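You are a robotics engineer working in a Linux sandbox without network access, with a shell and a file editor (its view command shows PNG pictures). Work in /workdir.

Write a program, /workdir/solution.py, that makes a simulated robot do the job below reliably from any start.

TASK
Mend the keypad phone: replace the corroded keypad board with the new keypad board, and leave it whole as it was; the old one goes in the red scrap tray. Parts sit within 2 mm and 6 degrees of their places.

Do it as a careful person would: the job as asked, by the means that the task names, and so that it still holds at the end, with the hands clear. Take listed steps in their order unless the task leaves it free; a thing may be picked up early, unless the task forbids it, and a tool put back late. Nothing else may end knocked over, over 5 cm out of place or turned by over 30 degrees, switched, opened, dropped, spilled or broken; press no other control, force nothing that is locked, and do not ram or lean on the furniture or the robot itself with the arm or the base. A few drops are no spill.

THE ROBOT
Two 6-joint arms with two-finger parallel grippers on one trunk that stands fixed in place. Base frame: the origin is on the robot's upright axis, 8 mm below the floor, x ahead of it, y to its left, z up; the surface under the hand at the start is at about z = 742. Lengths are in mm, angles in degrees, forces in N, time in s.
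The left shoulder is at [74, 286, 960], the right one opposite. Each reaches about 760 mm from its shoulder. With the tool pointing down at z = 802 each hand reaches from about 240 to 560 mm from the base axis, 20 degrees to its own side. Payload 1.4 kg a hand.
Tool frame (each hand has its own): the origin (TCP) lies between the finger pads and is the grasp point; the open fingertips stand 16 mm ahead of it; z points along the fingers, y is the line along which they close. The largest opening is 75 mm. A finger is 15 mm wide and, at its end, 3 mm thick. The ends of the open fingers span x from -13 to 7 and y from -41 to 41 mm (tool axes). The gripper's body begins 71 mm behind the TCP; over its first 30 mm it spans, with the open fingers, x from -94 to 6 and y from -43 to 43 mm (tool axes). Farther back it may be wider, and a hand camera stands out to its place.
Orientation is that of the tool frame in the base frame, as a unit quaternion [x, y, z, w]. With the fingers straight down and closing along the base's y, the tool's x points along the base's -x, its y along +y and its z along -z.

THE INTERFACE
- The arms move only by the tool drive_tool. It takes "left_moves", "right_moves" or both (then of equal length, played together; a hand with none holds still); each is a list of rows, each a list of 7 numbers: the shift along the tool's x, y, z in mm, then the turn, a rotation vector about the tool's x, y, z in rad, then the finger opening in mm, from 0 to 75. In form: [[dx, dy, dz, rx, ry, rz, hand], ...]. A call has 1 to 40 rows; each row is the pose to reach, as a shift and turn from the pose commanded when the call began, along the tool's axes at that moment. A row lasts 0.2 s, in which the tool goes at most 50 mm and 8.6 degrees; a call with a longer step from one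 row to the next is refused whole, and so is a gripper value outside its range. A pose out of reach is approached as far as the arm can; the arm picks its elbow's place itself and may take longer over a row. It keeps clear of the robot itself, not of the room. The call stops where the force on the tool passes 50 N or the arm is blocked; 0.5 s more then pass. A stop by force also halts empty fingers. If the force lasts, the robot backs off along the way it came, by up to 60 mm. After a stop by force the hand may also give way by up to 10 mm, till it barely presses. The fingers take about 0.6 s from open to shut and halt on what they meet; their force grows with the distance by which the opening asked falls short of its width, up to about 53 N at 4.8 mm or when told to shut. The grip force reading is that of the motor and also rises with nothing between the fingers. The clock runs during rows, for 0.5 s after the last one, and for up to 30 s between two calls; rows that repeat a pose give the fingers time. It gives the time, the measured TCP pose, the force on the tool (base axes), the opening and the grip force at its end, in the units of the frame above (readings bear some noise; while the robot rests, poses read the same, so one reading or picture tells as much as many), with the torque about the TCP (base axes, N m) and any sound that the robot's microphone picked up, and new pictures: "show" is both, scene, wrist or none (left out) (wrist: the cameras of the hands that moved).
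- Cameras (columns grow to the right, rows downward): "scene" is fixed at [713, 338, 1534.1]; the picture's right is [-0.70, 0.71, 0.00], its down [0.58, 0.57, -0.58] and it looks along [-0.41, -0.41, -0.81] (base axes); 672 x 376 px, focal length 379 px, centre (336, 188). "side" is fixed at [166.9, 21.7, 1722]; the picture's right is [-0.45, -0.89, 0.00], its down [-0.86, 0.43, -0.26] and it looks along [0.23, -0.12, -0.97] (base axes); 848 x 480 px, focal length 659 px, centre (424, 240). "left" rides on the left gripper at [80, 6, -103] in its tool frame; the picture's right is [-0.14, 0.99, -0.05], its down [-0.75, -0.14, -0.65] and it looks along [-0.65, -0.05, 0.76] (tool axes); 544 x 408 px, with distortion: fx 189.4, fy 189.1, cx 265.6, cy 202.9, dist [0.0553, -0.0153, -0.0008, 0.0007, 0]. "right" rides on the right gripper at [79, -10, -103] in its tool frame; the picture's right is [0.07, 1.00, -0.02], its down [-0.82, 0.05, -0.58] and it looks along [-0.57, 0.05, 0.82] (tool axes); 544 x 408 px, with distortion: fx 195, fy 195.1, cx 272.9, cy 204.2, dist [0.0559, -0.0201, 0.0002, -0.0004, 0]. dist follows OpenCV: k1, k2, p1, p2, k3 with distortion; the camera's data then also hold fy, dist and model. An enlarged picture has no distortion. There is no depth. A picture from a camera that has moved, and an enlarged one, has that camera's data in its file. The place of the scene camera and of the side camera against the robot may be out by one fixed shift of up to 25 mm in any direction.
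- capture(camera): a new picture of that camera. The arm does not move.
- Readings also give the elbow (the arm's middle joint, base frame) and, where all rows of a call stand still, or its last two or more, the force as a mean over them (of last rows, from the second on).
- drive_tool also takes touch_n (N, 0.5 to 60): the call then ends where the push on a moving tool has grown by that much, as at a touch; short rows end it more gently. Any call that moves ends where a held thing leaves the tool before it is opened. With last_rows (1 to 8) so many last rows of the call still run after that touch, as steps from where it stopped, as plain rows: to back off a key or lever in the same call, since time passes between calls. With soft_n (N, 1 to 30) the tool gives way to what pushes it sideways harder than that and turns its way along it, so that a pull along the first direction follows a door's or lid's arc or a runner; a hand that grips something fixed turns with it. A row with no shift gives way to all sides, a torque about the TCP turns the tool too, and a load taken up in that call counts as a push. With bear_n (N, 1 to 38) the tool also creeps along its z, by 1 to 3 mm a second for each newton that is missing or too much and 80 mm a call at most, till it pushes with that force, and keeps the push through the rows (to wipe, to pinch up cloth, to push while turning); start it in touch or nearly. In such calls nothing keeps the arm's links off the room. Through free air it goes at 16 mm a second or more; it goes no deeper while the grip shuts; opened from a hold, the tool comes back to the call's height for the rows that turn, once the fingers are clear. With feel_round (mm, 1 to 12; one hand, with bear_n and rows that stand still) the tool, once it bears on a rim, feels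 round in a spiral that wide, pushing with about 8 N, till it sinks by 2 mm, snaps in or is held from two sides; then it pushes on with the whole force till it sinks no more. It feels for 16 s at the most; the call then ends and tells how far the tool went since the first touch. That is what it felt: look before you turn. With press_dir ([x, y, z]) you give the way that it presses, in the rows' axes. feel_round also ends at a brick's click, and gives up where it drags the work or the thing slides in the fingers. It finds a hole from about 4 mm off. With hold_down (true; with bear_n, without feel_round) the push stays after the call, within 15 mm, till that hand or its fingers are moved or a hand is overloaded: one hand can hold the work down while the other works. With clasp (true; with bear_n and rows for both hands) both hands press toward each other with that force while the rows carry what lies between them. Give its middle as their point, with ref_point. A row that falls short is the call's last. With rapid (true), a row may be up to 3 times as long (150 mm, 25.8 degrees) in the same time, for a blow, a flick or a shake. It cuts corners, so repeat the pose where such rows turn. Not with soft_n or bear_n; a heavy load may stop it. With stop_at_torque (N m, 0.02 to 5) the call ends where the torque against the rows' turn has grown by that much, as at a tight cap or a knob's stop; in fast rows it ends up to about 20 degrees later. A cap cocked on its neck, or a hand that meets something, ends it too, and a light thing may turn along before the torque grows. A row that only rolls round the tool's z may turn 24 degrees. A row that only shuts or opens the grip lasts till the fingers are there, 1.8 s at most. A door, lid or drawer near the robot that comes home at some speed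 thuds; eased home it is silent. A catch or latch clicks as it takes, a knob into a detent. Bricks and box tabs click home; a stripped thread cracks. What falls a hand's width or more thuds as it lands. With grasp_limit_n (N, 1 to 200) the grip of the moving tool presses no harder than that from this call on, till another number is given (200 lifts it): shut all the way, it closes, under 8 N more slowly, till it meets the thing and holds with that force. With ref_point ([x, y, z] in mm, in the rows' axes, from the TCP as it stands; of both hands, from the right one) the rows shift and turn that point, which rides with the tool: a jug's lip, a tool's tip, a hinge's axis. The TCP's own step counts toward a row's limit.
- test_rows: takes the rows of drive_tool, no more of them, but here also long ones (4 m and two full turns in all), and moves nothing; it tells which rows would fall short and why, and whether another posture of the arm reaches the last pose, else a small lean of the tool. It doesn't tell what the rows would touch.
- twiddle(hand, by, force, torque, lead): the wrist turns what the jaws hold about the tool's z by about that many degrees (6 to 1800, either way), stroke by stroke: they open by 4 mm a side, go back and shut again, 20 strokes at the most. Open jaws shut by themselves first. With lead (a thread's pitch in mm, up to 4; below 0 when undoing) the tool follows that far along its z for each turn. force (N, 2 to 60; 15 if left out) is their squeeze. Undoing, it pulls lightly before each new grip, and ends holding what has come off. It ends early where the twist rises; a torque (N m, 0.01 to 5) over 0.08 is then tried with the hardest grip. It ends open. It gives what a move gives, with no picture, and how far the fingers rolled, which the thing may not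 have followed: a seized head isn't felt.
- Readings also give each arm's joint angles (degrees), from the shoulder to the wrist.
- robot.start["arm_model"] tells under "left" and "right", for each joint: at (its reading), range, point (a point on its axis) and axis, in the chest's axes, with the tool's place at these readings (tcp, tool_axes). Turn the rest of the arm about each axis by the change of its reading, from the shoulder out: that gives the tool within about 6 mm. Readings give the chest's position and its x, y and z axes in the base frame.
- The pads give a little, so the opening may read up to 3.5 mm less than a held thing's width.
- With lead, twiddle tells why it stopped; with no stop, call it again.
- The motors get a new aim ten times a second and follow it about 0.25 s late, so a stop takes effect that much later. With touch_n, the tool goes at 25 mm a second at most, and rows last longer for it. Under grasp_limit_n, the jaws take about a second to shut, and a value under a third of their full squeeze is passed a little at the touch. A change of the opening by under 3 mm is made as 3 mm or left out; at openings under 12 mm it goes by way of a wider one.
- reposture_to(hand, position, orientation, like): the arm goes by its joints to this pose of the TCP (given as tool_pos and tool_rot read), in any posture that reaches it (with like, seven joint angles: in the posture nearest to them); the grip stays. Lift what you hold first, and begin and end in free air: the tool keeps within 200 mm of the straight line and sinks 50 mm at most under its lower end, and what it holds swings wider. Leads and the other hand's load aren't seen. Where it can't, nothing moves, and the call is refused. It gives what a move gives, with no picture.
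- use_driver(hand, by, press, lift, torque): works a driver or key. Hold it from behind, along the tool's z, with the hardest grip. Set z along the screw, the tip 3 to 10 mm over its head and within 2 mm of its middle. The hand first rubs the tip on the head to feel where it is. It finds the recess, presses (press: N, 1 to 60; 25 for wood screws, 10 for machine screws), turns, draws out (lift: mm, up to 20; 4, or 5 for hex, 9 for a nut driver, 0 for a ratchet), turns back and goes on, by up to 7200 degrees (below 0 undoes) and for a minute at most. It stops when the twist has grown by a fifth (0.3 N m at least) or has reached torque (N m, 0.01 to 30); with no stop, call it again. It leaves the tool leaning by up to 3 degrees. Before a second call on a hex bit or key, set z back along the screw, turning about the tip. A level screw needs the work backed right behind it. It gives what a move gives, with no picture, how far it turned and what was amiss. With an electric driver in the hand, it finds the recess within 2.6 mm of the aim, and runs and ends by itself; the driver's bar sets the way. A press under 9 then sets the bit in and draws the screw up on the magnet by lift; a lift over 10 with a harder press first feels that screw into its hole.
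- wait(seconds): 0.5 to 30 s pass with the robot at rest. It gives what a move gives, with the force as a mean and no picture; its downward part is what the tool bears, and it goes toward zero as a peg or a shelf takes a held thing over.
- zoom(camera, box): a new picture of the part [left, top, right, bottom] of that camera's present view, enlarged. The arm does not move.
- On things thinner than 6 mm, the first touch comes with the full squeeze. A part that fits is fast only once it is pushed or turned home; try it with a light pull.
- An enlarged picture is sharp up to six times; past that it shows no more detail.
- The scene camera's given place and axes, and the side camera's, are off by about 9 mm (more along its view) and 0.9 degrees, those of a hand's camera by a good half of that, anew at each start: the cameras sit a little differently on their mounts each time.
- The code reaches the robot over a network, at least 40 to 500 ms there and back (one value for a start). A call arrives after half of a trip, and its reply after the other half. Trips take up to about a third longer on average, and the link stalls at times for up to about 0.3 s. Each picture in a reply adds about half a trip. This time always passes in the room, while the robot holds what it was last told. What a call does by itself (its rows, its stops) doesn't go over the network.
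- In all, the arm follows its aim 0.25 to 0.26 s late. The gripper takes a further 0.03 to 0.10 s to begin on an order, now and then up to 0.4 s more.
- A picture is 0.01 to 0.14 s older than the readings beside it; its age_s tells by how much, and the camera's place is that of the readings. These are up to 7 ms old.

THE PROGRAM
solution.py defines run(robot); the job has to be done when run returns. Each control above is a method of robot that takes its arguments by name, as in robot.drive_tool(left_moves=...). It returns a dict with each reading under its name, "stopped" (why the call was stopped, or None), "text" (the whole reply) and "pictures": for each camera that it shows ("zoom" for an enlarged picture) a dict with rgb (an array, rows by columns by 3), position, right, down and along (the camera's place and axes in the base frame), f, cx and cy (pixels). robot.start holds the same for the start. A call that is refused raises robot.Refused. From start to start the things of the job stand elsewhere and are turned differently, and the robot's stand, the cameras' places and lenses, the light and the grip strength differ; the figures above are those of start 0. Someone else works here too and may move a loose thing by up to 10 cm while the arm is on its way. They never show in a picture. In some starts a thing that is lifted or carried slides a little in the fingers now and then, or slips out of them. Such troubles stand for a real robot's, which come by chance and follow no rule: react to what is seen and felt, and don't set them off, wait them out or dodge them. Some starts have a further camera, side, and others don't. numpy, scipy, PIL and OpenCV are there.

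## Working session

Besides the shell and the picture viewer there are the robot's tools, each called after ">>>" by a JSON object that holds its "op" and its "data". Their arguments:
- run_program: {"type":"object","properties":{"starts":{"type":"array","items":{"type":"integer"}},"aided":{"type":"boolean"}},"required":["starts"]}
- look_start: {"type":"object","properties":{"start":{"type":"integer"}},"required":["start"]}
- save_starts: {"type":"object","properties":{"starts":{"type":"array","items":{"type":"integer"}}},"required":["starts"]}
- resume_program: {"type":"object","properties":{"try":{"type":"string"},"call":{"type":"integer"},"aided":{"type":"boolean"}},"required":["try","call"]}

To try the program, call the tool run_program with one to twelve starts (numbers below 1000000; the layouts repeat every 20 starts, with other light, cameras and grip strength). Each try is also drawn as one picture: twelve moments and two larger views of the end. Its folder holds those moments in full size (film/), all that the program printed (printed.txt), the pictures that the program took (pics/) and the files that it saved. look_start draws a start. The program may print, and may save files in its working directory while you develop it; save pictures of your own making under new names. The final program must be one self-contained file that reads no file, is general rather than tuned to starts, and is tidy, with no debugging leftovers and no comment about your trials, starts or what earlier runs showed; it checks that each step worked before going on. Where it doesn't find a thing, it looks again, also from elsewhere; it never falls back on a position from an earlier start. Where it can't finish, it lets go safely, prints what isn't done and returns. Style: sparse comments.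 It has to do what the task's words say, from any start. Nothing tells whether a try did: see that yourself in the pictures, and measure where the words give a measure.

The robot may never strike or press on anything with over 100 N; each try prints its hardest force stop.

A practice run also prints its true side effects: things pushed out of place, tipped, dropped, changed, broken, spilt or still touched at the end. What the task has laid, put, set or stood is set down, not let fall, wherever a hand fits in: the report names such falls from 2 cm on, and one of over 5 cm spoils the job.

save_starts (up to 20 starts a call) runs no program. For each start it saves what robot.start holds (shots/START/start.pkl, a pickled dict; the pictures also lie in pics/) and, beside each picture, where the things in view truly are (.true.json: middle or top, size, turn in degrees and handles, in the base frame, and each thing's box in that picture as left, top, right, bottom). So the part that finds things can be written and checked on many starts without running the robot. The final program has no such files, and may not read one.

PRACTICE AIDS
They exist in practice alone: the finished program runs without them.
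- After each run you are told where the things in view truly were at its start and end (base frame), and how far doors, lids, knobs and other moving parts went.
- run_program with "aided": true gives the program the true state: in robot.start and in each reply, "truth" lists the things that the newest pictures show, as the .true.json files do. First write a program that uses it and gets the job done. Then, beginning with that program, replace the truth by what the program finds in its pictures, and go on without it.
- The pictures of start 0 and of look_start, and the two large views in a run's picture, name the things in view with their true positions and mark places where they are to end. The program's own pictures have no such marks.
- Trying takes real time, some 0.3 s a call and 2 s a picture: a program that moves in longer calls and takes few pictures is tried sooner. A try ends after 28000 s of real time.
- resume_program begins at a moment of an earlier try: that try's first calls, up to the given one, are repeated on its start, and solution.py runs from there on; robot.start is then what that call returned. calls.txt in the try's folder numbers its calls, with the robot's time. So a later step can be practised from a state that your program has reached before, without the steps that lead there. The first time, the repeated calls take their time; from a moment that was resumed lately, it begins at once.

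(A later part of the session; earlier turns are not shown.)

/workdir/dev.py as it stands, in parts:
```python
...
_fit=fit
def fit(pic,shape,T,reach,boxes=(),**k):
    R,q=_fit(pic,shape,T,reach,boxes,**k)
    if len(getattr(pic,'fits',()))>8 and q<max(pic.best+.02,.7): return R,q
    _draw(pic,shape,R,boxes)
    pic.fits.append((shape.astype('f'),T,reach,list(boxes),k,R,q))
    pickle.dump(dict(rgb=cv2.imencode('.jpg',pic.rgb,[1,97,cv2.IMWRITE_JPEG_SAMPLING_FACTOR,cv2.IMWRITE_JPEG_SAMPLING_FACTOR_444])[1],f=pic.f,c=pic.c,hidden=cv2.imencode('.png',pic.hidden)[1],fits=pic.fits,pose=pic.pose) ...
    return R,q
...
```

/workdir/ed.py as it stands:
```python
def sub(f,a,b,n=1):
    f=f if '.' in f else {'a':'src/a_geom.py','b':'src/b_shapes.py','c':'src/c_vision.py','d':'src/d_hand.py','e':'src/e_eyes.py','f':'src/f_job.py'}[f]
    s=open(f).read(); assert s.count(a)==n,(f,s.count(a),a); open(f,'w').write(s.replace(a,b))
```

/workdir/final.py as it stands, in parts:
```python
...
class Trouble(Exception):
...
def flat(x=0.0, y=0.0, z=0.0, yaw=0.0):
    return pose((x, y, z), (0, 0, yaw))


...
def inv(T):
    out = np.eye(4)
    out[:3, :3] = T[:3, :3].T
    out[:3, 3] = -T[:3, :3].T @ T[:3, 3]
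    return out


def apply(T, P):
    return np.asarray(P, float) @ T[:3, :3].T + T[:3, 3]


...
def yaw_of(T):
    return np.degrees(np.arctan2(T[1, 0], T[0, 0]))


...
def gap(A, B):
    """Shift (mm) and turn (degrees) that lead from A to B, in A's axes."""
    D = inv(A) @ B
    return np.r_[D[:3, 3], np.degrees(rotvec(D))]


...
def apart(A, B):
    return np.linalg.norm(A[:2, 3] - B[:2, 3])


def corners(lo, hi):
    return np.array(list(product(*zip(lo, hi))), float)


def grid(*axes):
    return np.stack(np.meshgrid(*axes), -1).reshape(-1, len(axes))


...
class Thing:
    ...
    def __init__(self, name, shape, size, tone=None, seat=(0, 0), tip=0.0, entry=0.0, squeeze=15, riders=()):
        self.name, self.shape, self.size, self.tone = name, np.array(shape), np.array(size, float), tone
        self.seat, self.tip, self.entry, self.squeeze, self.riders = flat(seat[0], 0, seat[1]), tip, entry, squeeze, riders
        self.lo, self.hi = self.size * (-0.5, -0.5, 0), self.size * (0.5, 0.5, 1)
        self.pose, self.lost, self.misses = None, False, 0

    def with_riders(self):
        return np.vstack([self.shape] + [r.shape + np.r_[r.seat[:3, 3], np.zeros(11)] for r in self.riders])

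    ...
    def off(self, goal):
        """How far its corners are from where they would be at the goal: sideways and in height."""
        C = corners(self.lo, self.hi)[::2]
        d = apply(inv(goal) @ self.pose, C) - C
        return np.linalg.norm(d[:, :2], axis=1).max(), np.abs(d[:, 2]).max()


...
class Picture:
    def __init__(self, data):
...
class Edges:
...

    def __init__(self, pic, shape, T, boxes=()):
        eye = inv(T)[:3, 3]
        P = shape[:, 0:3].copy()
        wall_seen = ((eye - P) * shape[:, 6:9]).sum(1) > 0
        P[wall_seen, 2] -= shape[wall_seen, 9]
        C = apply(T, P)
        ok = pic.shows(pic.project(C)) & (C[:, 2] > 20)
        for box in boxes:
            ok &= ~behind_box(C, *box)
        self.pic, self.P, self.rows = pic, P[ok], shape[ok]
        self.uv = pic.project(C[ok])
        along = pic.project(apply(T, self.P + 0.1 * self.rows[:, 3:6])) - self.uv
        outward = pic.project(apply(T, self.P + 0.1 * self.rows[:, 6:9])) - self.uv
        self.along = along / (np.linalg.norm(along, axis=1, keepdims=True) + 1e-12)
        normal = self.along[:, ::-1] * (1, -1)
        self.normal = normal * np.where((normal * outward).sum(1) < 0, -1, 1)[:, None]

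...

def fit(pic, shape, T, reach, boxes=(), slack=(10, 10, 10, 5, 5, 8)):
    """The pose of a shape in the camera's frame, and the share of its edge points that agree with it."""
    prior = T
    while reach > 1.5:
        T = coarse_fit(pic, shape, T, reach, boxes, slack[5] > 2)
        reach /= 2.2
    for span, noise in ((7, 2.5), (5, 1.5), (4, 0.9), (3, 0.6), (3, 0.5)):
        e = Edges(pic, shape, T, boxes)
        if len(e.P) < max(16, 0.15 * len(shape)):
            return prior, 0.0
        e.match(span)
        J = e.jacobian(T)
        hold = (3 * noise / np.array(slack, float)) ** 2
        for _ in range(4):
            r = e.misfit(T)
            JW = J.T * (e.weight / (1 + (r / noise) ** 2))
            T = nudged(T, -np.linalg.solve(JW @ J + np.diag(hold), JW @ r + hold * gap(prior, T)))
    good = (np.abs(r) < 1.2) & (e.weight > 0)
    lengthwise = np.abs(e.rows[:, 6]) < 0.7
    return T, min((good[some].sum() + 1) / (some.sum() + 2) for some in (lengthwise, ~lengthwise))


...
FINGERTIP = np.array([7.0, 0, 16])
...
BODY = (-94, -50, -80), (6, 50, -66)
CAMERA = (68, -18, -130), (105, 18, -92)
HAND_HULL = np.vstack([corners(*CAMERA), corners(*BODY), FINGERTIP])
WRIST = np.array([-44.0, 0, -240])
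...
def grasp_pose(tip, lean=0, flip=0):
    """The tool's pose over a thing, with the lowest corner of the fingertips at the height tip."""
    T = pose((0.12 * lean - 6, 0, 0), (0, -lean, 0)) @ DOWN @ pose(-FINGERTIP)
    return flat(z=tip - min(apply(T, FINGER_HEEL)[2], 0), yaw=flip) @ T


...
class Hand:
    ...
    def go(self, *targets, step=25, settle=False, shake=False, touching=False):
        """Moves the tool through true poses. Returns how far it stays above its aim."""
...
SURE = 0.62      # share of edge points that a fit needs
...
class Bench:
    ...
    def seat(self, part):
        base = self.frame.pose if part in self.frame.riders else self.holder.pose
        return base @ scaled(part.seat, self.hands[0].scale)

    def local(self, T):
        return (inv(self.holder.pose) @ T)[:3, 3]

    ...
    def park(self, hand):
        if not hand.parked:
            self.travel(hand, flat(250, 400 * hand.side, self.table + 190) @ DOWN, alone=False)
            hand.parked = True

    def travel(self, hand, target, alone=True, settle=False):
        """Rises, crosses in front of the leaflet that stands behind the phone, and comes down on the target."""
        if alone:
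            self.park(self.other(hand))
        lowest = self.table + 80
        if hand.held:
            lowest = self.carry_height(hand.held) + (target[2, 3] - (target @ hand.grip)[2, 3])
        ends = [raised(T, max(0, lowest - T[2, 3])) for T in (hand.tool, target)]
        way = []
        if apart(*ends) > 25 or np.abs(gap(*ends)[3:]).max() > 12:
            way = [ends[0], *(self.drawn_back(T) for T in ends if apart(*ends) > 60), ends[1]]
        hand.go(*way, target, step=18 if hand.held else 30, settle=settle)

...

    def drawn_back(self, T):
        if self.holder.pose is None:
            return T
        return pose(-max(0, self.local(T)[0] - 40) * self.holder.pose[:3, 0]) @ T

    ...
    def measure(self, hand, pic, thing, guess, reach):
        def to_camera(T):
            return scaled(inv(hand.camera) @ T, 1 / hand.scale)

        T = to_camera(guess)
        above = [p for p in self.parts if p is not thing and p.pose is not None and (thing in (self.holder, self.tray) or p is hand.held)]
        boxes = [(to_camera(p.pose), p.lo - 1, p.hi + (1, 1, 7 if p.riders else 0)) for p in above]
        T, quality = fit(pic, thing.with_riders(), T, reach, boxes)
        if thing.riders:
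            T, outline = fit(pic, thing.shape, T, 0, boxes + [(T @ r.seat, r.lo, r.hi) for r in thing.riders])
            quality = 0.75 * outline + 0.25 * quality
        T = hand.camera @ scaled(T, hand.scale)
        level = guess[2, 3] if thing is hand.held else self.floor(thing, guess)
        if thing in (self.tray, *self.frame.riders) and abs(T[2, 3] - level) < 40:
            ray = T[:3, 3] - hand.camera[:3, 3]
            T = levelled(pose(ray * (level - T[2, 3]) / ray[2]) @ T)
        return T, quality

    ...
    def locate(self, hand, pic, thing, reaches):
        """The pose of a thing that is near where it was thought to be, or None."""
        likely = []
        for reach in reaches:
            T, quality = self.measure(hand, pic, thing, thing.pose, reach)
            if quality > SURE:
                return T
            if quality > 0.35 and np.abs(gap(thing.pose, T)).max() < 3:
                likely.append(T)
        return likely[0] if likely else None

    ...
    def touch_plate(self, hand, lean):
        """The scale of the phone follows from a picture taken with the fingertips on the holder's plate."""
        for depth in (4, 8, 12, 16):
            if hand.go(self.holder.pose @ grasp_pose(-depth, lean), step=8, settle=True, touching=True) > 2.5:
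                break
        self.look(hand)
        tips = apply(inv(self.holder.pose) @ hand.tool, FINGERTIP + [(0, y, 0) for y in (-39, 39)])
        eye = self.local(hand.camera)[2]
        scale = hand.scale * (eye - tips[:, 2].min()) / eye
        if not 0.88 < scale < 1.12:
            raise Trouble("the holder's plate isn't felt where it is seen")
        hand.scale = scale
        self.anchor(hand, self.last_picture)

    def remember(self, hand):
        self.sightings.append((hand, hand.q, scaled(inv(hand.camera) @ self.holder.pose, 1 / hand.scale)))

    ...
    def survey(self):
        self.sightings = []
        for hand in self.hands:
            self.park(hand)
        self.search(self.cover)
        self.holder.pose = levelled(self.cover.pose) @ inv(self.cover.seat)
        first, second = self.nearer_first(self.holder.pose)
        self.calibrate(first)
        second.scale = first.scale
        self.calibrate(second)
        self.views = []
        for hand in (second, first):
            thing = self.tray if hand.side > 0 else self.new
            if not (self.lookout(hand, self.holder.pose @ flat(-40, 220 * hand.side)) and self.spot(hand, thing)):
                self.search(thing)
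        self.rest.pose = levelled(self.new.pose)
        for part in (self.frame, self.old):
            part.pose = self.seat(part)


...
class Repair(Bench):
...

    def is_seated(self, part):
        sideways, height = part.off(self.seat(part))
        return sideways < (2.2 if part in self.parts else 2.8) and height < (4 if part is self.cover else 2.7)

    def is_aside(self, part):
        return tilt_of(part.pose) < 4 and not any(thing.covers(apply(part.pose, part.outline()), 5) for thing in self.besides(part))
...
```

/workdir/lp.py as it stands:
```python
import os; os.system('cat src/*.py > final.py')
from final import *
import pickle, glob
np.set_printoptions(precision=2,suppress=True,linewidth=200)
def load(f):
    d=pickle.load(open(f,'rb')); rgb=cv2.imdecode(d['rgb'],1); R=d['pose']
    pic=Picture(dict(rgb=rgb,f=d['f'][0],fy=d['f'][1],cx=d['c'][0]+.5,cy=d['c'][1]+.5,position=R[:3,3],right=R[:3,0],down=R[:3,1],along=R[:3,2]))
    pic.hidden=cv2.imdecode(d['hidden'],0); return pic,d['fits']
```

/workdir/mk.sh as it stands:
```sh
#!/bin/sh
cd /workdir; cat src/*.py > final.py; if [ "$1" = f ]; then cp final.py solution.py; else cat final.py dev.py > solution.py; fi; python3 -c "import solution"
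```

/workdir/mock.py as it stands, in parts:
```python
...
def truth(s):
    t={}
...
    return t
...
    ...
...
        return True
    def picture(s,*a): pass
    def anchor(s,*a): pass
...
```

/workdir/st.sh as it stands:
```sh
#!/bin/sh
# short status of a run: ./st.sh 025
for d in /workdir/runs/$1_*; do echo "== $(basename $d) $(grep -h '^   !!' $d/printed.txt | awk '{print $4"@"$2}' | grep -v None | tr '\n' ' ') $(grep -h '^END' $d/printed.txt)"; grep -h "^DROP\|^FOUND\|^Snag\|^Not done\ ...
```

```bash
cd /workdir && cat > e_.py <<'E'
from ed import sub
# occluders as a function of the pose
sub('c','def __init__(self, pic, shape, T, boxes=()):','def __init__(self, pic, shape, T, boxes):')
sub('c','for box in boxes:','for box in boxes(T):')
sub('c','''def fit(pic, shape, T, reach, boxes=(), slack=(10, 10, 10, 5, 5, 8)):
    """The pose of a shape in the camera's frame, and the share of its edge points that agree with it."""''',
'''def fit(pic, shape, T, reach, boxes=lambda T: [], slack=(10, 10, 10, 5, 5, 8)):
    """The pose of a shape in the camera's frame, and the share of its edge points that agree with it.
    boxes gives, for a pose of the shape, what may stand in front of it."""''')
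sub('e','''        T = to_camera(guess)
        above = [p for p in self.parts if p is not thing and p.pose is not None and (thing in (self.holder, self.tray) or p is hand.held)]
        boxes = [(to_camera(p.pose), p.lo - 1, p.hi + (1, 1, 7 if p.riders else 0)) for p in above]
        T, quality = fit(pic, thing.with_riders(), T, reach, boxes)
        if thing.riders:
            T, outline = fit(pic, thing.shape, T, 0, boxes + [(T @ r.seat, r.lo, r.hi) for r in thing.riders])
''','''        def boxes(T):
            along = T @ inv(to_camera(guess))
            return [(B if p is hand.held else along @ B, p.lo - 1, p.hi + (1, 1, 7 if p.riders else 0)) for p, B in above]

        above = [(p, to_camera(p.pose)) for p in self.parts
                 if p is not thing and p.pose is not None and (thing in (self.holder, self.tray) or p is hand.held)]
        T, quality = fit(pic, thing.with_riders(), to_camera(guess), reach, boxes)
        if thing.riders:
            T, outline = fit(pic, thing.shape, T, 0, lambda T: boxes(T) + [(T @ r.seat, r.lo, r.hi) for r in thing.riders])
''')
sub('e','''            if quality > SURE:
                return T
            if quality > 0.35 and np.abs(gap(thing.pose, T)).max() < 3:''','''            jump = np.abs(gap(thing.pose, T)).max()
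            if quality > SURE + max(jump - 6, 0) / 120:
                return T
            if quality > 0.35 and jump < 3:''')
sub('f','''    def is_seated(self, part):
        sideways, height = part.off(self.seat(part))
        return sideways < (2.2 if part in self.parts else 2.8) and height < (4 if part is self.cover else 2.7)

''','')
sub('e','''    def local(self, T):''','''    def is_seated(self, part):
        sideways, height = part.off(self.seat(part))
        return sideways < (2.2 if part in self.parts else 2.8) and height < (4 if part is self.cover else 2.7)

    def local(self, T):''')
sub('e','''            self.look(hand)
            self.remember(hand)
            hand.go(self.holder.pose @ grasp_pose(40''','''            if not (self.look(hand, self.cover) and self.is_seated(self.cover)):
                raise Trouble("the cover isn't seen on the holder")
            self.remember(hand)
            hand.go(self.holder.pose @ grasp_pose(40''')
sub('e','''        for hand in self.hands:
            self.park(hand)
        self.search''','''        for hand in self.hands:
            hand.offsets = np.zeros(6)
            self.park(hand)
        self.search''')
sub('e','''            way = [ends[0], *(self.drawn_back(T) for T in ends if apart(*ends) > 60), ends[1]]
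''','''            lanes = ([self.drawn_back(T, x) for x in (40, 65, 90)] for T in ends if apart(*ends) > 60)
            way = [ends[0], *(next(filter(hand.reaches, lane), lane[0]) for lane in lanes), ends[1]]
''')
sub('e','''    def drawn_back(self, T):''','''    def drawn_back(self, T, x=40):''')
sub('e','self.local(T)[0] - 40)','self.local(T)[0] - x)')
sub('d','''CAMERA = (68, -18, -130), (105, 18, -92)
HAND_HULL = np.vstack([corners(*CAMERA), corners(*BODY), FINGERTIP])''','''CAMERA_HULL = grid(np.linspace(68, 105, 7), (-18, 18), np.linspace(-130, -92, 7))
HAND_HULL = np.vstack([CAMERA_HULL, corners(*BODY), FINGERTIP])''')
sub('dev.py','def fit(pic,shape,T,reach,boxes=(),**k):','def fit(pic,shape,T,reach,boxes=lambda T:[],**k):')
sub('dev.py','list(boxes)','list(boxes(T))')
E
python3 e_.py && grep -n CAMERA src/*.py && cat > t1.py <<'E'
from lp import *
for f in ('042_start53/v004','039_start13/v004','039_start11/v004','042_start40/v004','042_start54/v004','029_start34/v004'):
  try: pic,fits=load(f'runs/{f}.pkl')
  except Exception as e: print(f,e); continue
  sh,T,reach,boxes,k,R,q=fits[0]
  for r in (4,25,12):
    H,q=fit(pic,sh,T,r,lambda X:[(X@inv(T)@B,lo,hi) for B,lo,hi in boxes])
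    print(f,r,'%.2f'%q,gap(T,H))
E
python3 t1.py; cat mock.py | head -70
```

```text
src/d_hand.py:9:CAMERA_HULL = grid(np.linspace(68, 105, 7), (-18, 18), np.linspace(-130, -92, 7))
src/d_hand.py:10:HAND_HULL = np.vstack([CAMERA_HULL, corners(*BODY), FINGERTIP])
042_start53/v004 4 0.03 [-6.03 -1.87  8.98  1.79  0.78  0.23]
042_start53/v004 25 0.34 [ 15.88  12.03 -31.4    0.3    0.26   0.1 ]
042_start53/v004 12 0.36 [-9.96 -3.02 10.61  4.34 -0.45 -0.08]
039_start13/v004 4 0.04 [-4.28 -1.4   9.84  0.33 -0.05  0.05]
039_start13/v004 25 0.98 [11.77 -1.37  9.89  0.23 -0.11  0.05]
039_start13/v004 12 0.43 [-9.74 -2.1  10.17  2.42 -0.78 -0.13]
039_start11/v004 4 0.10 [ 0.84 -1.14 -1.31 -0.63 -0.02  0.36]
039_start11/v004 25 0.94 [13.85 -1.05 -1.29 -0.65  0.09  0.36]
039_start11/v004 12 0.94 [13.85 -1.05 -1.29 -0.65  0.09  0.36]
042_start40/v004 4 0.07 [-3.3   7.09  0.91  0.43  0.   -0.13]
042_start40/v004 25 0.99 [10.35  7.02  0.87  0.57  0.04 -0.13]
042_start40/v004 12 0.99 [10.35  7.02  0.87  0.57  0.04 -0.13]
042_start54/v004 4 0.04 [ 0.6   0.04  5.65 -0.2  -0.33  0.3 ]
042_start54/v004 25 0.99 [-16.21  -0.03   5.53  -0.29  -0.37   0.3 ]
042_start54/v004 12 0.99 [-16.21  -0.03   5.53  -0.29  -0.37   0.3 ]
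029_start34/v004 4 0.04 [ 0.88 -1.61  4.94  4.2  -0.55  0.21]
029_start34/v004 25 0.99 [-16.94  -0.42   3.85  -0.57  -0.6    0.19]
029_start34/v004 12 0.99 [-16.94  -0.42   3.85  -0.57  -0.6    0.19]
# kinematics-only dry run: python3 mock.py REPS [move]
from lp import *
import json,sys,collections,io,contextlib
from multiprocessing import Pool
def truth(s):
    t={}
    for k in (s,s+20):
        for f in glob.glob(f'shots/{k}/pics/*.true.json'):
            for x in json.load(open(f))['things']: t.setdefault(x['name'],x)
    return t
class Rb:
    Refused=KeyError
class M(Repair):
    def survey(s):
        t,r=s.t,s.rng; d=r.normal(0,6,3); c=t['orange front cover']
        P=lambda x,z,a=90:flat(*(np.array(x['centre'][:2])+d[:2]),s.table+z,x['yaw']+a)
        s.table=736+r.uniform(-10,10)+d[2]; s.holder.pose=P(c,8); s.tray.pose=P(t['red scrap tray'],0)
        if abs(yaw_of(s.tray.pose))>90: s.tray.pose=s.tray.pose@flat(yaw=180)
        s.new.pose=P(t['new keypad board'],8); s.rest.pose=s.new.pose
        for p in (s.cover,s.frame,s.old): p.pose=s.seat(p)
        for h in s.hands: s.park(h)
        for h in s.hands: h.offsets=np.radians(r.normal(0,1.7,6)*(1,.5,.6,1.2,.9,1)); h.go(flat(255,400*h.side,s.table+190)@DOWN); h.parked=True
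    def bare_table(s): return lambda P:np.abs(P[:,1]).max()<540
    def search(s,t):
        s.lookout(s.nearer_first(t.pose)[0],t.pose); t.lost=False
    def look(s,h,t=None,**k):
        if h.held: h.held.pose=h.tool@h.grip
        if t and t is not h.held and t in s.parts:
            t.lost=False
            if apart(t.pose,s.seat(t))<3: t.pose=s.seat(t)
        return True
    def picture(s,*a): pass
    def anchor(s,*a): pass
    def keys_came_along(s,h): return False
    def pinch(s,h,p): h.opening=0; h.held,h.grip=p,inv(h.tool)@p.pose; s.picks+=1
    def set_down(s,h,g):
        h.go(raised(g,-6)@inv(h.grip),settle=True); h.go(g@inv(h.grip)); s.log.append('%s %d,%d'%(h.held.name[:3],*s.local(g)[:2])); s.release(h)
    def move(s,p,*a):
        t=s.tray if p is s.old else p
        if MOVE and t in (s.tray,*s.parts) and apart(t.pose,s.holder.pose)>30:
            for _ in range(50):
                an=s.rng.uniform(0,6.28); T=flat(*s.rng.uniform(40,100)*np.array([np.cos(an),np.sin(an)]))@t.pose@flat(yaw=s.rng.uniform(-25,25)); T[2,3]=s.table
                O=apply(T,t.outline()); L=apply(inv(s.holder.pose),O)
                if T[0,3]>185 and not any(o.covers(O,5) for o in s.besides(t)) and not ((L[:,0]>125)&(abs(L[:,1])<220)).any(): t.pose=T; s.log.append('mv %s %d,%d'%(t.name[:3],*T[:2,3])); break
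        super().move(p,*a)
def send(h,poses,**k):
    for T in poses:
        q=h.chain.inverse(T,h.q); o=apply(T,HAND_HULL)
        bad=[n for n,c in dict(shelf=np.all(o[:,::2]<(166,853),axis=1).any(),ped=np.linalg.norm(o[:,:2]-h.chain.points[0,:2],axis=1).min()<62,
            lim=((np.degrees(q)[:,None]-h.chain.limits)*(1,-1))[[0,1,3,4,5]].min()<0,elbow=not 12<np.degrees(q[2])<h.chain.limits[2,1]).items() if c]
        if bad:
            import inspect; h.bad.add((bad[0],h.held.name[:3] if h.held else '',*[f.function for f in inspect.stack(0)[2:4]]))
        h.q,h.aim,h.reading=q,T,T
Hand.send=send
MOVE=len(sys.argv)>2
def one(a):
    s,k=a; r=Rb(); r.start=pickle.load(open(f'shots/{s}/start.pkl','rb')); m=M(r); r.wait=lambda **k:None
    m.t,m.rng,m.log,m.picks=truth(s),np.random.default_rng(100*k+s),[],0; bad=set()
    for h in m.hands: h.bad=bad; h.note=lambda r:None
    out=io.StringIO()
    with contextlib.redirect_stdout(out): m.mend()
    return s,k,m.log,m.picks,sorted(bad),sorted({l[:50] for l in out.getvalue().splitlines() if not l.startswith('The phone')})
if __name__=='__main__':
    R=Pool().map(one,list(product(range(20),range(int(sys.argv[1])))),1)
    for s,k,log,n,bad,msg in R:
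        if bad or msg: print(s,k,bad,msg,[l for l in log if MOVE])
    if not MOVE:
        for s in range(20): print(s,[r[3] for r in R if r[0]==s],[r[2] for r in R if r[0]==s][0])
```

```bash
cd /workdir && cat > e_.py <<'E'
from ed import sub
sub('e','''    def anchor(self, hand, pic):
        T = self.locate(hand, pic, self.holder, (4, 25, 12))
        if T is None:
            raise Trouble("the holder isn't seen")
        hand.anchor(self.holder.pose @ inv(T) @ hand.tool)''','''    def anchor(self, hand, pic, landmark=None):
        landmark = landmark or self.holder
        T = self.locate(hand, pic, landmark, (4, 25, 12))
        if T is None:
            raise Trouble(f"the {landmark.name} isn't seen")
        hand.anchor(landmark.pose @ inv(T) @ hand.tool)''')
sub('e','''            if not (self.look(hand, self.cover) and self.is_seated(self.cover)):
                raise Trouble("the cover isn't seen on the holder")
''','''            self.anchor(hand, self.picture(hand, [(self.cover, self.cover.pose)], 30), self.cover)
            self.look(hand)
''')
sub('e','''    def is_seated(self, part):
        sideways, height = part.off(self.seat(part))
        return sideways < (2.2 if part in self.parts else 2.8) and height < (4 if part is self.cover else 2.7)

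''','')
sub('f','''    def is_aside(self, part):''','''    def is_seated(self, part):
        sideways, height = part.off(self.seat(part))
        return sideways < (2.2 if part in self.parts else 2.8) and height < (4 if part is self.cover else 2.7)

    def is_aside(self, part):''')
E
python3 e_.py && time python3 mock.py 4 | cut -c1-200 && ./mk.sh
```

```text
0 [7, 7, 7, 7] ['fro -95,-105', 'mid -95,105', 'cor 46,292', 'new -80,-210']
1 [6, 6, 6, 6] ['fro -95,105', 'mid -95,-104', 'cor 38,315']
2 [7, 7, 7, 7] ['fro -65,-105', 'mid -50,105', 'cor 111,231', 'new 25,-210']
3 [7, 7, 7, 7] ['fro -95,105', 'mid -95,-105', 'cor 118,304', 'new 9,-195']
4 [7, 7, 7, 7] ['fro -4,105', 'mid 10,-104', 'cor 10,225', 'cor 82,300']
5 [6, 6, 6, 6] ['fro -124,-105', 'mid -95,104', 'cor 107,355']
6 [7, 7, 7, 7] ['fro -50,-105', 'mid -35,104', 'cor 95,341', 'new 25,-209']
7 [6, 7, 6, 6] ['fro -65,105', 'mid -20,-104', 'cor 96,327']
8 [7, 7, 7, 7] ['fro -80,104', 'mid -80,-104', 'cor 53,333', 'new 25,-150']
9 [6, 6, 6, 6] ['fro -65,105', 'mid -20,-104', 'cor 70,296']
10 [7, 7, 7, 7] ['fro -95,105', 'mid -95,-105', 'cor 1,265', 'new 25,-180']
11 [6, 6, 6, 6] ['fro -80,104', 'mid -80,-105', 'cor -2,316']
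12 [6, 6, 6, 6] ['fro -95,-104', 'mid -80,105', 'cor 20,346']
13 [6, 6, 6, 6] ['fro -65,104', 'mid -35,180', 'cor 111,320']
14 [7, 7, 7, 7] ['fro -94,104', 'mid -94,-105', 'cor 201,323', 'new -140,-209']
15 [7, 7, 7, 7] ['fro -65,-105', 'mid -35,105', 'cor 160,352', 'new -35,-225']
16 [7, 7, 7, 7] ['fro -20,105', 'mid -20,-105', 'cor 128,320', 'new -50,-210']
17 [7, 7, 7, 7] ['fro -65,105', 'mid -50,-105', 'cor 53,251', 'new -35,-210']
18 [6, 6, 6, 6] ['fro -95,-105', 'mid -94,105', 'cor 5,309']
19 [7, 7, 7, 7] ['fro -95,-104', 'mid -95,105', 'cor 92,277', 'new 25,-165']
real	1m54.493s
user	3m44.414s
sys	0m0.351s
```

>>> {"op": "run_program", "data": {"starts": [53,46,48,50,51,52,55,56,57,58,59,64]}}

```text
start 53: the simulator could not run this start; take another

start 46: the simulator could not run this start; take another

start 48: the simulator could not run this start; take another

start 50: the simulator could not run this start; take another

start 51: the simulator could not run this start; take another

start 52: the simulator could not run this start; take another

start 55: the simulator could not run this start; take another

start 56: the simulator could not run this start; take another

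start 57: the simulator could not run this start; take another

start 58: the simulator could not run this start; take another

start 59: the simulator could not run this start; take another

start 64: the program ran to its end; ended at 352 s after 149 calls; force stops 0; side effects: none; picture: runs/043_start64/film.png
truly, at the start (base frame, mm): new keypad board middle [321.0, -403.0, 753.0], turned -95.0 degrees; grey rubber keypad middle [269.0, -70.0, 772.0], turned -95.0 degrees; small phone display middle [314.0, -74.0, 770.0], turned -95.0 degrees; black back shell middle [292.0, -72.0, 760.0], turned -95.0 degrees; orange front cover middle [292.0, -72.0, 767.0], turned -95.0 degrees; scrap top [400.0, 220.0, 747.0], turned -148.0 degrees; leaflet middle [516.0, -99.0, 870.0], turned -102.0 degrees; narrow board rest middle [327.0, -401.0, 748.0], turned -95.0 degrees; red scrap tray middle [400.0, 220.0, 755.0], turned -148.0 degrees
truly, at the end (base frame, mm): new keypad board middle [321.0, -403.0, 753.0], turned -95.0 degrees; white mid frame middle [313.0, -176.0, 746.0], turned -95.0 degrees; grey rubber keypad middle [290.0, -174.0, 752.0], turned -94.0 degrees; small phone display middle [335.0, -179.0, 750.0], turned -95.0 degrees; gold earpiece middle [363.0, -181.0, 750.0], turned -95.0 degrees; black back shell middle [292.0, -72.0, 760.0], turned -95.0 degrees; orange front cover middle [295.0, 30.0, 753.0], turned -96.0 degrees; corroded keypad board middle [292.0, -72.0, 762.0], turned -95.0 degrees; scrap top [400.0, 220.0, 747.0], turned -148.0 degrees; narrow board rest middle [327.0, -401.0, 748.0], turned -95.0 degrees; coiled cable middle [347.0, 634.0, 915.0]; red scrap tray middle [400.0, 220.0, 755.0], turned -148.0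 degrees; bottom right small parts cabinet drawer middle [537.0, 644.0, 937.0], slid to 0.0 (shut 0.0, open 125.0); third right small parts cabinet drawer middle [537.0, 644.0, 1010.0], slid to 0.0 (shut 0.0, open 125.0); leaflet middle [516.0, -99.0, 870.0], turned -102.0 degrees; second right small parts cabinet drawer middle [537.0, 644.0, 1083.0], slid to 0.0 (shut 0.0, open 125.0)
truly, parts that move: bottom right small parts cabinet drawer slides from 0 (shut) to 125 (open) mm: 0 at the start, 0 to 0 on the way, 0 at the end; third right small parts cabinet drawer slides from 0 (shut) to 125 (open) mm: 0 at the start, 0 to 0 on the way, 0 at the end; second right small parts cabinet drawer slides from 0 (shut) to 125 (open) mm: 0 at the start, 0 to 0 on the way, 0 at the end
.1 y0.0 t0.0) err [ 1.2  0.3 -2. ] [0.  0.4 0. ] short -2.0 F [1.7 0.1 0.6]  e119
END t 352 cpu 25
==================================================================================================================================================================================================================================================================================================================================================================================================================================================================================================================================================================================================================================================================================================================================================================================================================================================================================================================================================================================================================================================================================================================================================================================================================================================================================================================================================================================================================================================================================================================================================================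==============================================================================================================================================================================================================================================================================================================================================================================================================================================================================================================================================================================================================================================================================================================================================================================================================================================================================================================================
```

```bash
cd /workdir; ls runs | tail -14; df -h . | tail -1; du -sh runs; ./st.sh 043; grep -n -A70 '> scrap' runs/043_start64/printed.txt | head -90 | cut -c1-170
```

```text
042_start53
042_start54
043_start46
043_start48
043_start50
043_start51
043_start52
043_start53
043_start55
043_start56
043_start57
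043_start58
043_start59
043_start64
/dev/vda        252G  6.5G   75G   8% /
4.9G	runs
== 043_start46 pop@146  
== 043_start48 pop@111  
== 043_start50 pop@114  
      1 Snag: the left arm stopped in row 9 (left hand): the held thing left the tool; the commanded pose is now the measured on
== 043_start51 pop@107  
== 043_start52 pop@115  
== 043_start53 pop@133  
== 043_start55 pop@127  
== 043_start56 pop@117  
== 043_start57 pop@125  
== 043_start58 pop@154  
== 043_start59 pop@109  
== 043_start64 pop@133  END t 352 cpu 25
      9 Snag: no way is found to carry the corroded board.
      1 Not done: putting the corroded board in the tray, fitting the new board, putting the frame back, having the small parts 
131:> scrap corroded board t 257
132-> search scrap tray t 257
133-    go r (250.0,-400.0,927.1 y0.0 t0.0) err [-1.1  1.1 -2.6] [0.1 0.3 0.3] short -2.7 F [ 0.   0.2 -0.6]  e118
134-    go l (352.8,223.1,923.1 y-5.4 t0.0) err [0.1 0.7 1.7] [ 0.7 -0.5  0.1] short 1.8 F [-1.   1.6 -0.2]  e98
135-> spot left scrap tray False t 266
136-   v028 l scrap tray r 14 q 0.87 [-1.9 -0.2 -6.   0.   0.  -0. ] (386.0,228.0,737.1 y-59.1 t0.0)
137-   v028 l scrap tray r 4 q 0.86 [-0.2  0.1  0.   0.   0.  -0. ] (385.9,228.2,737.1 y-59.1 t0.0)
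138-Snag: no way is found to carry the corroded board.
139-> empty_hands t 266
140:> scrap corroded board t 273
141-> search scrap tray t 273
142-    go l (353.5,231.3,923.1 y-5.4 t0.0) err [ 0.2 -2.3  1.7] [ 0.7 -0.7  0. ] short 1.8 F [-1.5  0.5 -0.1]  e98
143-> spot left scrap tray False t 275
144-   v029 l scrap tray r 14 q 0.93 [-1.7  0.1 -6.   0.   0.  -0.2] (386.1,230.9,737.1 y-59.2 t0.0)
145-   v029 l scrap tray r 4 q 0.95 [-0.2  0.1  0.   0.   0.  -0.1] (386.0,231.1,737.1 y-59.3 t0.0)
146-Snag: no way is found to carry the corroded board.
147-> empty_hands t 275
148:> scrap corroded board t 282
149-> search scrap tray t 282
150-    go l (353.8,234.2,923.1 y-5.4 t0.0) err [ 0.4 -2.6  1.5] [ 0.7 -0.6 -0.1] short 1.6 F [-1.3  0.4 -0.4]  e98
151-> spot left scrap tray False t 285
152-   v030 l scrap tray r 14 q 0.83 [-1.8 -0.2 -6.   0.   0.   0. ] (385.8,230.4,737.1 y-59.0 t0.0)
153-   v030 l scrap tray r 4 q 0.89 [-0.2  0.1  0.   0.   0.  -0.2] (385.8,230.6,737.1 y-59.2 t0.0)
154-Snag: no way is found to carry the corroded board.
155-> empty_hands t 285
156:> scrap corroded board t 292
157-> search scrap tray t 292
158-    go l (353.8,233.6,923.1 y-5.4 t0.0) err [ 0.5 -2.2  1.5] [ 0.7 -0.5 -0.1] short 1.6 F [-1.1  0.  -0.2]  e98
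159-> spot left scrap tray False t 294
160-   v031 l scrap tray r 14 q 0.91 [-1.8 -0.2 -6.   0.   0.  -0.2] (385.8,230.3,737.1 y-59.2 t0.0)
161-   v031 l scrap tray r 4 q 0.95 [-0.2  0.1  0.   0.   0.  -0.1] (385.8,230.6,737.1 y-59.4 t0.0)
162-Snag: no way is found to carry the corroded board.
163-> empty_hands t 294
164:> scrap corroded board t 301
165-> search scrap tray t 301
166-    go l (353.8,233.6,923.1 y-5.4 t0.0) err [ 0.5 -2.2  1.5] [ 0.7 -0.5 -0.1] short 1.6 F [-2.5  0.1 -0.6]  e98
167-> spot left scrap tray False t 304
168-   v032 l scrap tray r 14 q 0.82 [-1.8 -0.1 -6.   0.   0.   0.1] (385.8,230.3,737.1 y-58.9 t0.0)
169-   v032 l scrap tray r 4 q 0.89 [-0.2  0.1  0.   0.   0.  -0.3] (385.8,230.5,737.1 y-59.2 t0.0)
170-Snag: no way is found to carry the corroded board.
171-> empty_hands t 304
172:> scrap corroded board t 310
173-> search scrap tray t 310
174-    go l (353.7,233.6,923.1 y-5.4 t0.0) err [ 0.5 -2.2  1.5] [ 0.7 -0.5 -0.1] short 1.6 F [-1.7 -0.1  0.1]  e98
175-> spot left scrap tray False t 313
176-   v033 l scrap tray r 14 q 0.91 [-1.8 -0.2 -6.   0.   0.  -0.2] (385.8,230.3,737.1 y-59.2 t0.0)
177-   v033 l scrap tray r 4 q 0.93 [-0.2  0.1  0.   0.   0.  -0.1] (385.8,230.6,737.1 y-59.3 t0.0)
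178-Snag: no way is found to carry the corroded board.
179-> empty_hands t 313
180:> scrap corroded board t 320
181-> search scrap tray t 320
182-    go l (353.8,233.6,923.1 y-5.4 t0.0) err [ 0.5 -2.2  1.5] [ 0.7 -0.5 -0.1] short 1.6 F [-0.9  0.  -0.4]  e98
183-> spot left scrap tray False t 323
184-   v034 l scrap tray r 14 q 0.94 [-1.9  0.1 -6.   0.   0.  -0.4] (385.8,230.4,737.1 y-59.4 t0.0)
185-   v034 l scrap tray r 4 q 0.94 [-0.2  0.1  0.   0.   0.  -0. ] (385.8,230.7,737.1 y-59.4 t0.0)
186-Snag: no way is found to carry the corroded board.
187-> empty_hands t 323
188:> scrap corroded board t 330
189-> search scrap tray t 330
190-    go l (353.8,233.7,923.1 y-5.4 t0.0) err [ 0.5 -2.3  1.5] [ 0.7 -0.5 -0.1] short 1.6 F [-2.  -0.1 -0.5]  e98
191-> spot left scrap tray False t 332
192-   v035 l scrap tray r 14 q 0.93 [-1.9 -0.2 -6.   0.   0.   0. ] (385.8,230.4,737.1 y-59.4 t0.0)
193-   v035 l scrap tray r 4 q 0.93 [-0.2  0.1  0.   0.   0.  -0.1] (385.8,230.6,737.1 y-59.4 t0.0)
194-Snag: no way is found to carry the corroded board.
195-> empty_hands t 332
196:> scrap corroded board t 339
197-> search scrap tray t 339
198-    go l (353.8,233.7,923.1 y-5.4 t0.0) err [ 0.5 -2.3  1.5] [ 0.7 -0.5 -0.1] short 1.6 F [-2.4  1.2  0.5]  e98
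199-> spot left scrap tray False t 342
200-   v036 l scrap tray r 14 q 0.83 [-1.7 -0.3 -6.   0.   0.   0. ] (385.8,230.3,737.1 y-59.0 t0.0)
201-   v036 l scrap tray r 4 q 0.95 [-0.3  0.2  0.   0.   0.  -0.3] (385.8,230.6,737.1 y-59.4 t0.0)
202-Snag: no way is found to carry the corroded board.
203-> empty_hands t 342
204-Not done: putting the corroded board in the tray, fitting the new board, putting the frame back, having the small parts in their places, putting the cover back, press
205-    go l (250.0,400.0,927.1 y0.0 t0.0) err [ 1.2  0.3 -2. ] [0.  0.4 0. ] short -2.0 F [1.7 0.1 0.6]  e119
206-END t 352 cpu 25
207-======================================================================================================================================================================
```

```bash
cd /workdir && for d in runs/043_start*; do echo $d $(tail -1 $d/calls.txt 2>/dev/null) $(grep '^>' $d/printed.txt | tail -1 | cut -c1-80) $(stat -c %y $d/printed.txt | cut -c12-19); done; free -g | head -2; nproc; grep -E 'holder \(|scale|eye|put_on_table|> pick|stance|new board r' runs/043_start64/printed.txt | cut -c1-170; grep -E 'holder \(|put_on_table|> pick' runs/042_start44/printed.txt | cut -c1-150
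```

```text
runs/043_start46 > pick corroded board left 0 0 t 279 19:45:30
runs/043_start48 > put_on_table right (337.4,-216.8,728.8 y88.9 t0.0) t 321 19:45:27
runs/043_start50 > put_in_tray left (425.3,336.8,733.9 y3.1 t0.0) t 298 19:45:29
runs/043_start51 > pick mid frame left 0 0 t 320 19:45:34
runs/043_start52 > put_in_tray left (434.6,322.0,731.2 y-22.7 t0.0) t 283 19:45:35
runs/043_start53 > pick corroded board left 0 0 t 268 19:45:32
runs/043_start55 > pick new board right 0 0 t 359 19:45:30
runs/043_start56 > put_on_table right (268.5,-234.9,730.8 y93.2 t0.0) t 332 19:45:31
runs/043_start57 > pick new board right 0 0 t 330 19:45:31
runs/043_start58 > put_on_table right (322.3,98.4,734.2 y3.2 t0.0) t 266 19:45:33
runs/043_start59 > pick new board right 0 180 t 294 19:45:33
runs/043_start64 149 351.6 s drive_tool > empty_hands t 342 19:45:16
               total        used        free      shared  buff/cache   available
Mem:               3           0           3           0           0           3
2
  eye right True [  89.1   -9.9 -102.9]
  holder (286.7,-69.4,747.5 y-5.4 t0.0) [ 0. -0.  0.  0. -0.  0.] [ 0.   0.7  0.7  0.7 -0.3 -0. ]
  scale right 0.9954 lean 0
  holder (277.8,-70.7,745.1 y-3.4 t0.0) [ 0.  0. -0.  0.  0.  0.] [-0.   1.   1.4  0.4 -0.3 -2.1]
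  eye left True [  83.4    8.8 -100.8]
  holder (284.6,-77.1,746.2 y-5.8 t0.0) [-1.5  1.1  1.   1.1 -1.2  2. ] [-1.7  0.8  1.4  0.6 -0.4 -1.5]
  scale left 0.9971 lean 0
  holder (283.4,-76.1,745.1 y-5.4 t0.0) [-1.6  1.4  0.5  1.9 -1.3  2.1] [-1.4  1.   1.5  0.4 -0.4 -1.6]
   v014 r new board r 14 q 0.31 [-0.5  0.5 -1.1 -0.3  0.7  0.2] (310.2,-412.4,742.0 y175.0 t0.8)
   v014 r new board r 14 q 0.85 [-0.5  0.5  1.1 -0.7  0.1 -0.3] (309.3,-411.2,744.1 y-5.5 t0.7)
   v014 r new board r 4 q 0.85 [-0.  0.  0. -0.  0. -0.] (309.3,-411.2,744.1 y-5.5 t0.7)
> stance right (42.6,0.0,18.9 y0.0 t12.0) (256.2,-62.3,781.6 y46.8 t44.0)
> put_on_table right (288.3,29.0,737.1 y-5.1 t0.0) t 174
> pick mid frame right 0 0 t 198
> put_on_table right (298.5,-182.9,737.1 y-5.3 t0.0) t 233
  holder (286.3,-68.3,748.4 y-5.1 t0.0) [ 0.  0. -0. -0.  0. -0.] [-0.   0.7  0.7  0.7 -0.5 -0. ]
  holder (277.0,-70.3,742.8 y-3.6 t0.0) [-0. -0. -0. -0. -0.  0.] [-0.   1.3  1.6 -0.  -0.3 -1.7]
  holder (284.8,-77.6,744.6 y-6.0 t0.0) [-1.6  1.2  1.2  0.5 -1.4  1.6] [-2.   1.1  1.5  0.3 -0.4 -1.3]
  holder (283.5,-76.8,742.6 y-5.4 t0.0) [-1.5  1.6  0.8  1.3 -1.4  2.1] [-1.7  1.3  1.7 -0.1 -0.3 -1.6]
> put_on_table right (288.4,28.2,734.6 y-6.3 t0.0) t 153
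> pick mid frame right 0 0 t 174
> put_on_table right (298.4,-183.7,734.6 y-5.5 t0.0) t 201
> pick corroded board left 0 0 t 234
> put_on_table left (245.7,213.1,734.6 y-65.4 t0.0) t 264
> pick corroded board left 10 0 t 286
> pick corroded board left 10 0 t 326
> pick new board right 0 0 t 385
> pick mid frame right 0 0 t 445
> pick front cover left 0 0 t 494
```

```bash
cd /workdir && ls runs/043_start64/film | tail -4; ls runs/043_start64/pics | grep -v json | tr '\n' ' '
```

```text
08_198s.png
09_240s.png
10_301s.png
11_352s.png
000_left.png 000_right.png 000_scene.png 000_side.png 004_scene.png 008_right.png 009_zoom.png 013_zoom.png 014_right.png 015_zoom.png 018_zoom.png 019_zoom.png 024_zoom.png 031_zoom.png 032_left.png 033_zoom.png 036_zoom.png 037_zoom.png 042_zoom.png 047_left.png 048_zoom.png 049_zoom.png 054_right.png 055_zoom.png 059_zoom.png 062_zoom.png 069_zoom.png 088_zoom.png 092_zoom.png 094_zoom.png 101_zoom.png 103_zoom.png 106_zoom.png 108_zoom.png 114_zoom.png 117_zoom.png 123_zoom.png 127_left.png 128_zoom.png 134_left.png 135_zoom.png 140_left.png 142_zoom.png 147_left.png 148_zoom.png 154_left.png 155_zoom.png 160_left.png 161_zoom.png 167_left.png 168_zoom.png 173_left.png 174_zoom.png 180_left.png 181_zoom.png 
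```

```bash
cd /workdir && cat > t2.py <<'E'
from mock import *
for s in range(20):
    t=truth(s); c=t['orange front cover']; H=flat(*c['centre'][:2],0,c['yaw']+90)
    def loc(n,a=90):
        x=t[n]; T=inv(H)@flat(*x['centre'][:2],0,x['yaw']+a); return '%4d %4d y%4d'%(*T[:2,3],yaw_of(T))
    L=t['leaflet']; T=inv(H)@flat(*L['centre'][:2],0,L['yaw']+90); w,d,h=L['size']
    F=apply(T,[(-d/2,-w/2,0),(-d/2,w/2,0)])[:,:2].round()
    print('%2d'%s,'ph %3d %4d y%3d'%(*H[:2,3],yaw_of(H)),'| leaf',loc('leaflet'),L['size'],F.ravel(),'| tray',loc('red scrap tray'),t['red scrap tray']['size'][:2],'| new',loc('new keypad board'))
E
python3 t2.py; cat two.py | head -40
```

```text
 0 ph 398 -104 y-11 | leaf  238   -2 y  -1 [424.0, 195.0, 268.0] [ 138. -213.  145.  211.] | tray   46  292 y  -4 [98.0, 157.0] | new   44 -250 y-162
 1 ph 393    7 y -1 | leaf  300   14 y   2 [440.0, 202.0, 278.0] [ 208. -209.  192.  231.] | tray   38  315 y  20 [98.0, 155.0] | new   67 -304 y  37
 2 ph 345  -42 y -1 | leaf  301   17 y  -2 [427.0, 196.0, 270.0] [ 196. -193.  211.  234.] | tray  111  231 y -14 [93.0, 150.0] | new  182 -261 y-171
 3 ph 410   87 y  5 | leaf  270   -5 y   9 [422.0, 193.0, 266.0] [ 208. -229.  142.  188.] | tray  118  304 y -22 [93.0, 156.0] | new  139 -273 y 175
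 4 ph 292  -72 y -5 | leaf  225   -7 y  -7 [400.0, 184.0, 253.0] [ 110. -195.  159.  202.] | tray   82  300 y -53 [93.0, 149.0] | new   57 -327 y   0
 5 ph 479  -67 y 11 | leaf  275  -10 y   1 [415.0, 190.0, 262.0] [ 187. -221.  173.  193.] | tray  107  355 y -16 [98.0, 151.0] | new   16 -128 y   3
 6 ph 321  -43 y -6 | leaf  256   12 y  -6 [409.0, 188.0, 259.0] [ 141. -181.  184.  226.] | tray   95  341 y  -6 [96.0, 149.0] | new  186 -258 y-151
 7 ph 349 -194 y-12 | leaf  250   17 y  -2 [422.0, 193.0, 267.0] [ 143. -188.  166.  233.] | tray   96  327 y  -9 [95.0, 149.0] | new   29 -311 y-145
 8 ph 376  -18 y -3 | leaf  244   22 y   2 [398.0, 183.0, 251.0] [ 160. -179.  146.  218.] | tray   53  333 y -49 [100.0, 160.0] | new   81 -275 y-171
 9 ph 343  -46 y-14 | leaf  296   14 y  -3 [425.0, 195.0, 268.0] [ 184. -191.  214.  233.] | tray   70  296 y -51 [96.0, 159.0] | new  192 -310 y   4
10 ph 431   55 y -1 | leaf  291    6 y   1 [449.0, 206.0, 283.0] [ 193. -220.  185.  229.] | tray    1  265 y   2 [97.0, 157.0] | new   96 -309 y 156
11 ph 365  149 y 13 | leaf  300   -4 y   1 [449.0, 206.0, 284.0] [ 202. -231.  194.  218.] | tray   -2  316 y   1 [97.0, 153.0] | new   70 -249 y  -5
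12 ph 374  -23 y -6 | leaf  237   26 y  -3 [405.0, 186.0, 256.0] [ 131. -169.  159.  235.] | tray   20  346 y -17 [95.0, 152.0] | new  137 -256 y  -5
13 ph 306   14 y-10 | leaf  240   -3 y   0 [451.0, 207.0, 285.0] [ 137. -229.  137.  222.] | tray  111  320 y   8 [93.0, 160.0] | new   61 -179 y  21
14 ph 422  102 y  6 | leaf  230   -5 y   2 [436.0, 200.0, 275.0] [ 142. -228.  119.  207.] | tray  201  323 y  11 [92.0, 151.0] | new   34 -348 y-180
15 ph 358  -77 y  9 | leaf  250    2 y   0 [446.0, 205.0, 282.0] [ 148. -220.  148.  226.] | tray  160  352 y  26 [97.0, 158.0] | new   57 -297 y 154
16 ph 310  -16 y  5 | leaf  257    3 y  -4 [417.0, 191.0, 264.0] [ 147. -198.  177.  218.] | tray  128  320 y  35 [94.0, 153.0] | new   60 -212 y-176
17 ph 348   61 y 12 | leaf  285  -10 y  -4 [412.0, 189.0, 260.0] [ 176. -209.  205.  202.] | tray   53  251 y  -9 [95.0, 153.0] | new   73 -311 y 170
18 ph 424   -6 y  2 | leaf  271    5 y  -1 [428.0, 196.0, 270.0] [ 170. -207.  177.  221.] | tray    5  309 y -25 [95.0, 149.0] | new   76 -338 y  -4
19 ph 407  -67 y -5 | leaf  230  -14 y  -5 [393.0, 180.0, 248.0] [ 123. -203.  158.  189.] | tray   92  277 y  -6 [95.0, 154.0] | new  141 -333 y 126
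import os; os.system('cat src/*.py > final.py')
from final import *
import pickle, json, glob
from scipy.spatial import cKDTree, ConvexHull
rng=np.random.default_rng(0)
def surf(V,n):
    V=np.array(V,float); H=ConvexHull(V); tri=V[H.simplices]; a=np.linalg.norm(np.cross(tri[:,1]-tri[:,0],tri[:,2]-tri[:,0]),axis=1)
    k=rng.choice(len(tri),n,p=a/a.sum()); w=rng.dirichlet((.4,.4,.4),n)
    return np.vstack([V,(tri[k]*w[...,None]).sum(1)])
def grip(o):
    P=[surf(corners((-94,-43,-82),(6,43,-62)),400)]
    for s in (1,-1):
        P.append(surf((FINGER_HULL+(0,o/2,0))*(1,s,1),300)); P.append(surf((corners((-88,0,-70),(8,30,-52))+(0,o/2,0))*(1,s,1),200))
    P.append(surf([(-44+30*np.cos(a),30*np.sin(a),z) for a in np.arange(12)*np.pi/6 for z in(-80,-200)],400))
    P.append(surf(corners((68,-18,-130),(105,18,-92)),150)); P.append(surf(corners((-15,-8,-120),(80,8,-100)),100))
    return np.vstack(P)
def truth(s):
    t={}
    for f in glob.glob(f'shots/{s}/pics/*.true.json')+glob.glob(f'shots/{s}/*.true.json'):
        d=json.load(open(f))
        for x in (d if isinstance(d,list) else d['things']): t[x['name']]=x
    return t
class Rb: pass
def setup(s):
    r=Rb(); r.start=pickle.load(open(f'shots/{s}/start.pkl','rb')); return Repair(r)
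if __name__=='__main__':
    print(truth(0)['orange front cover'])
```

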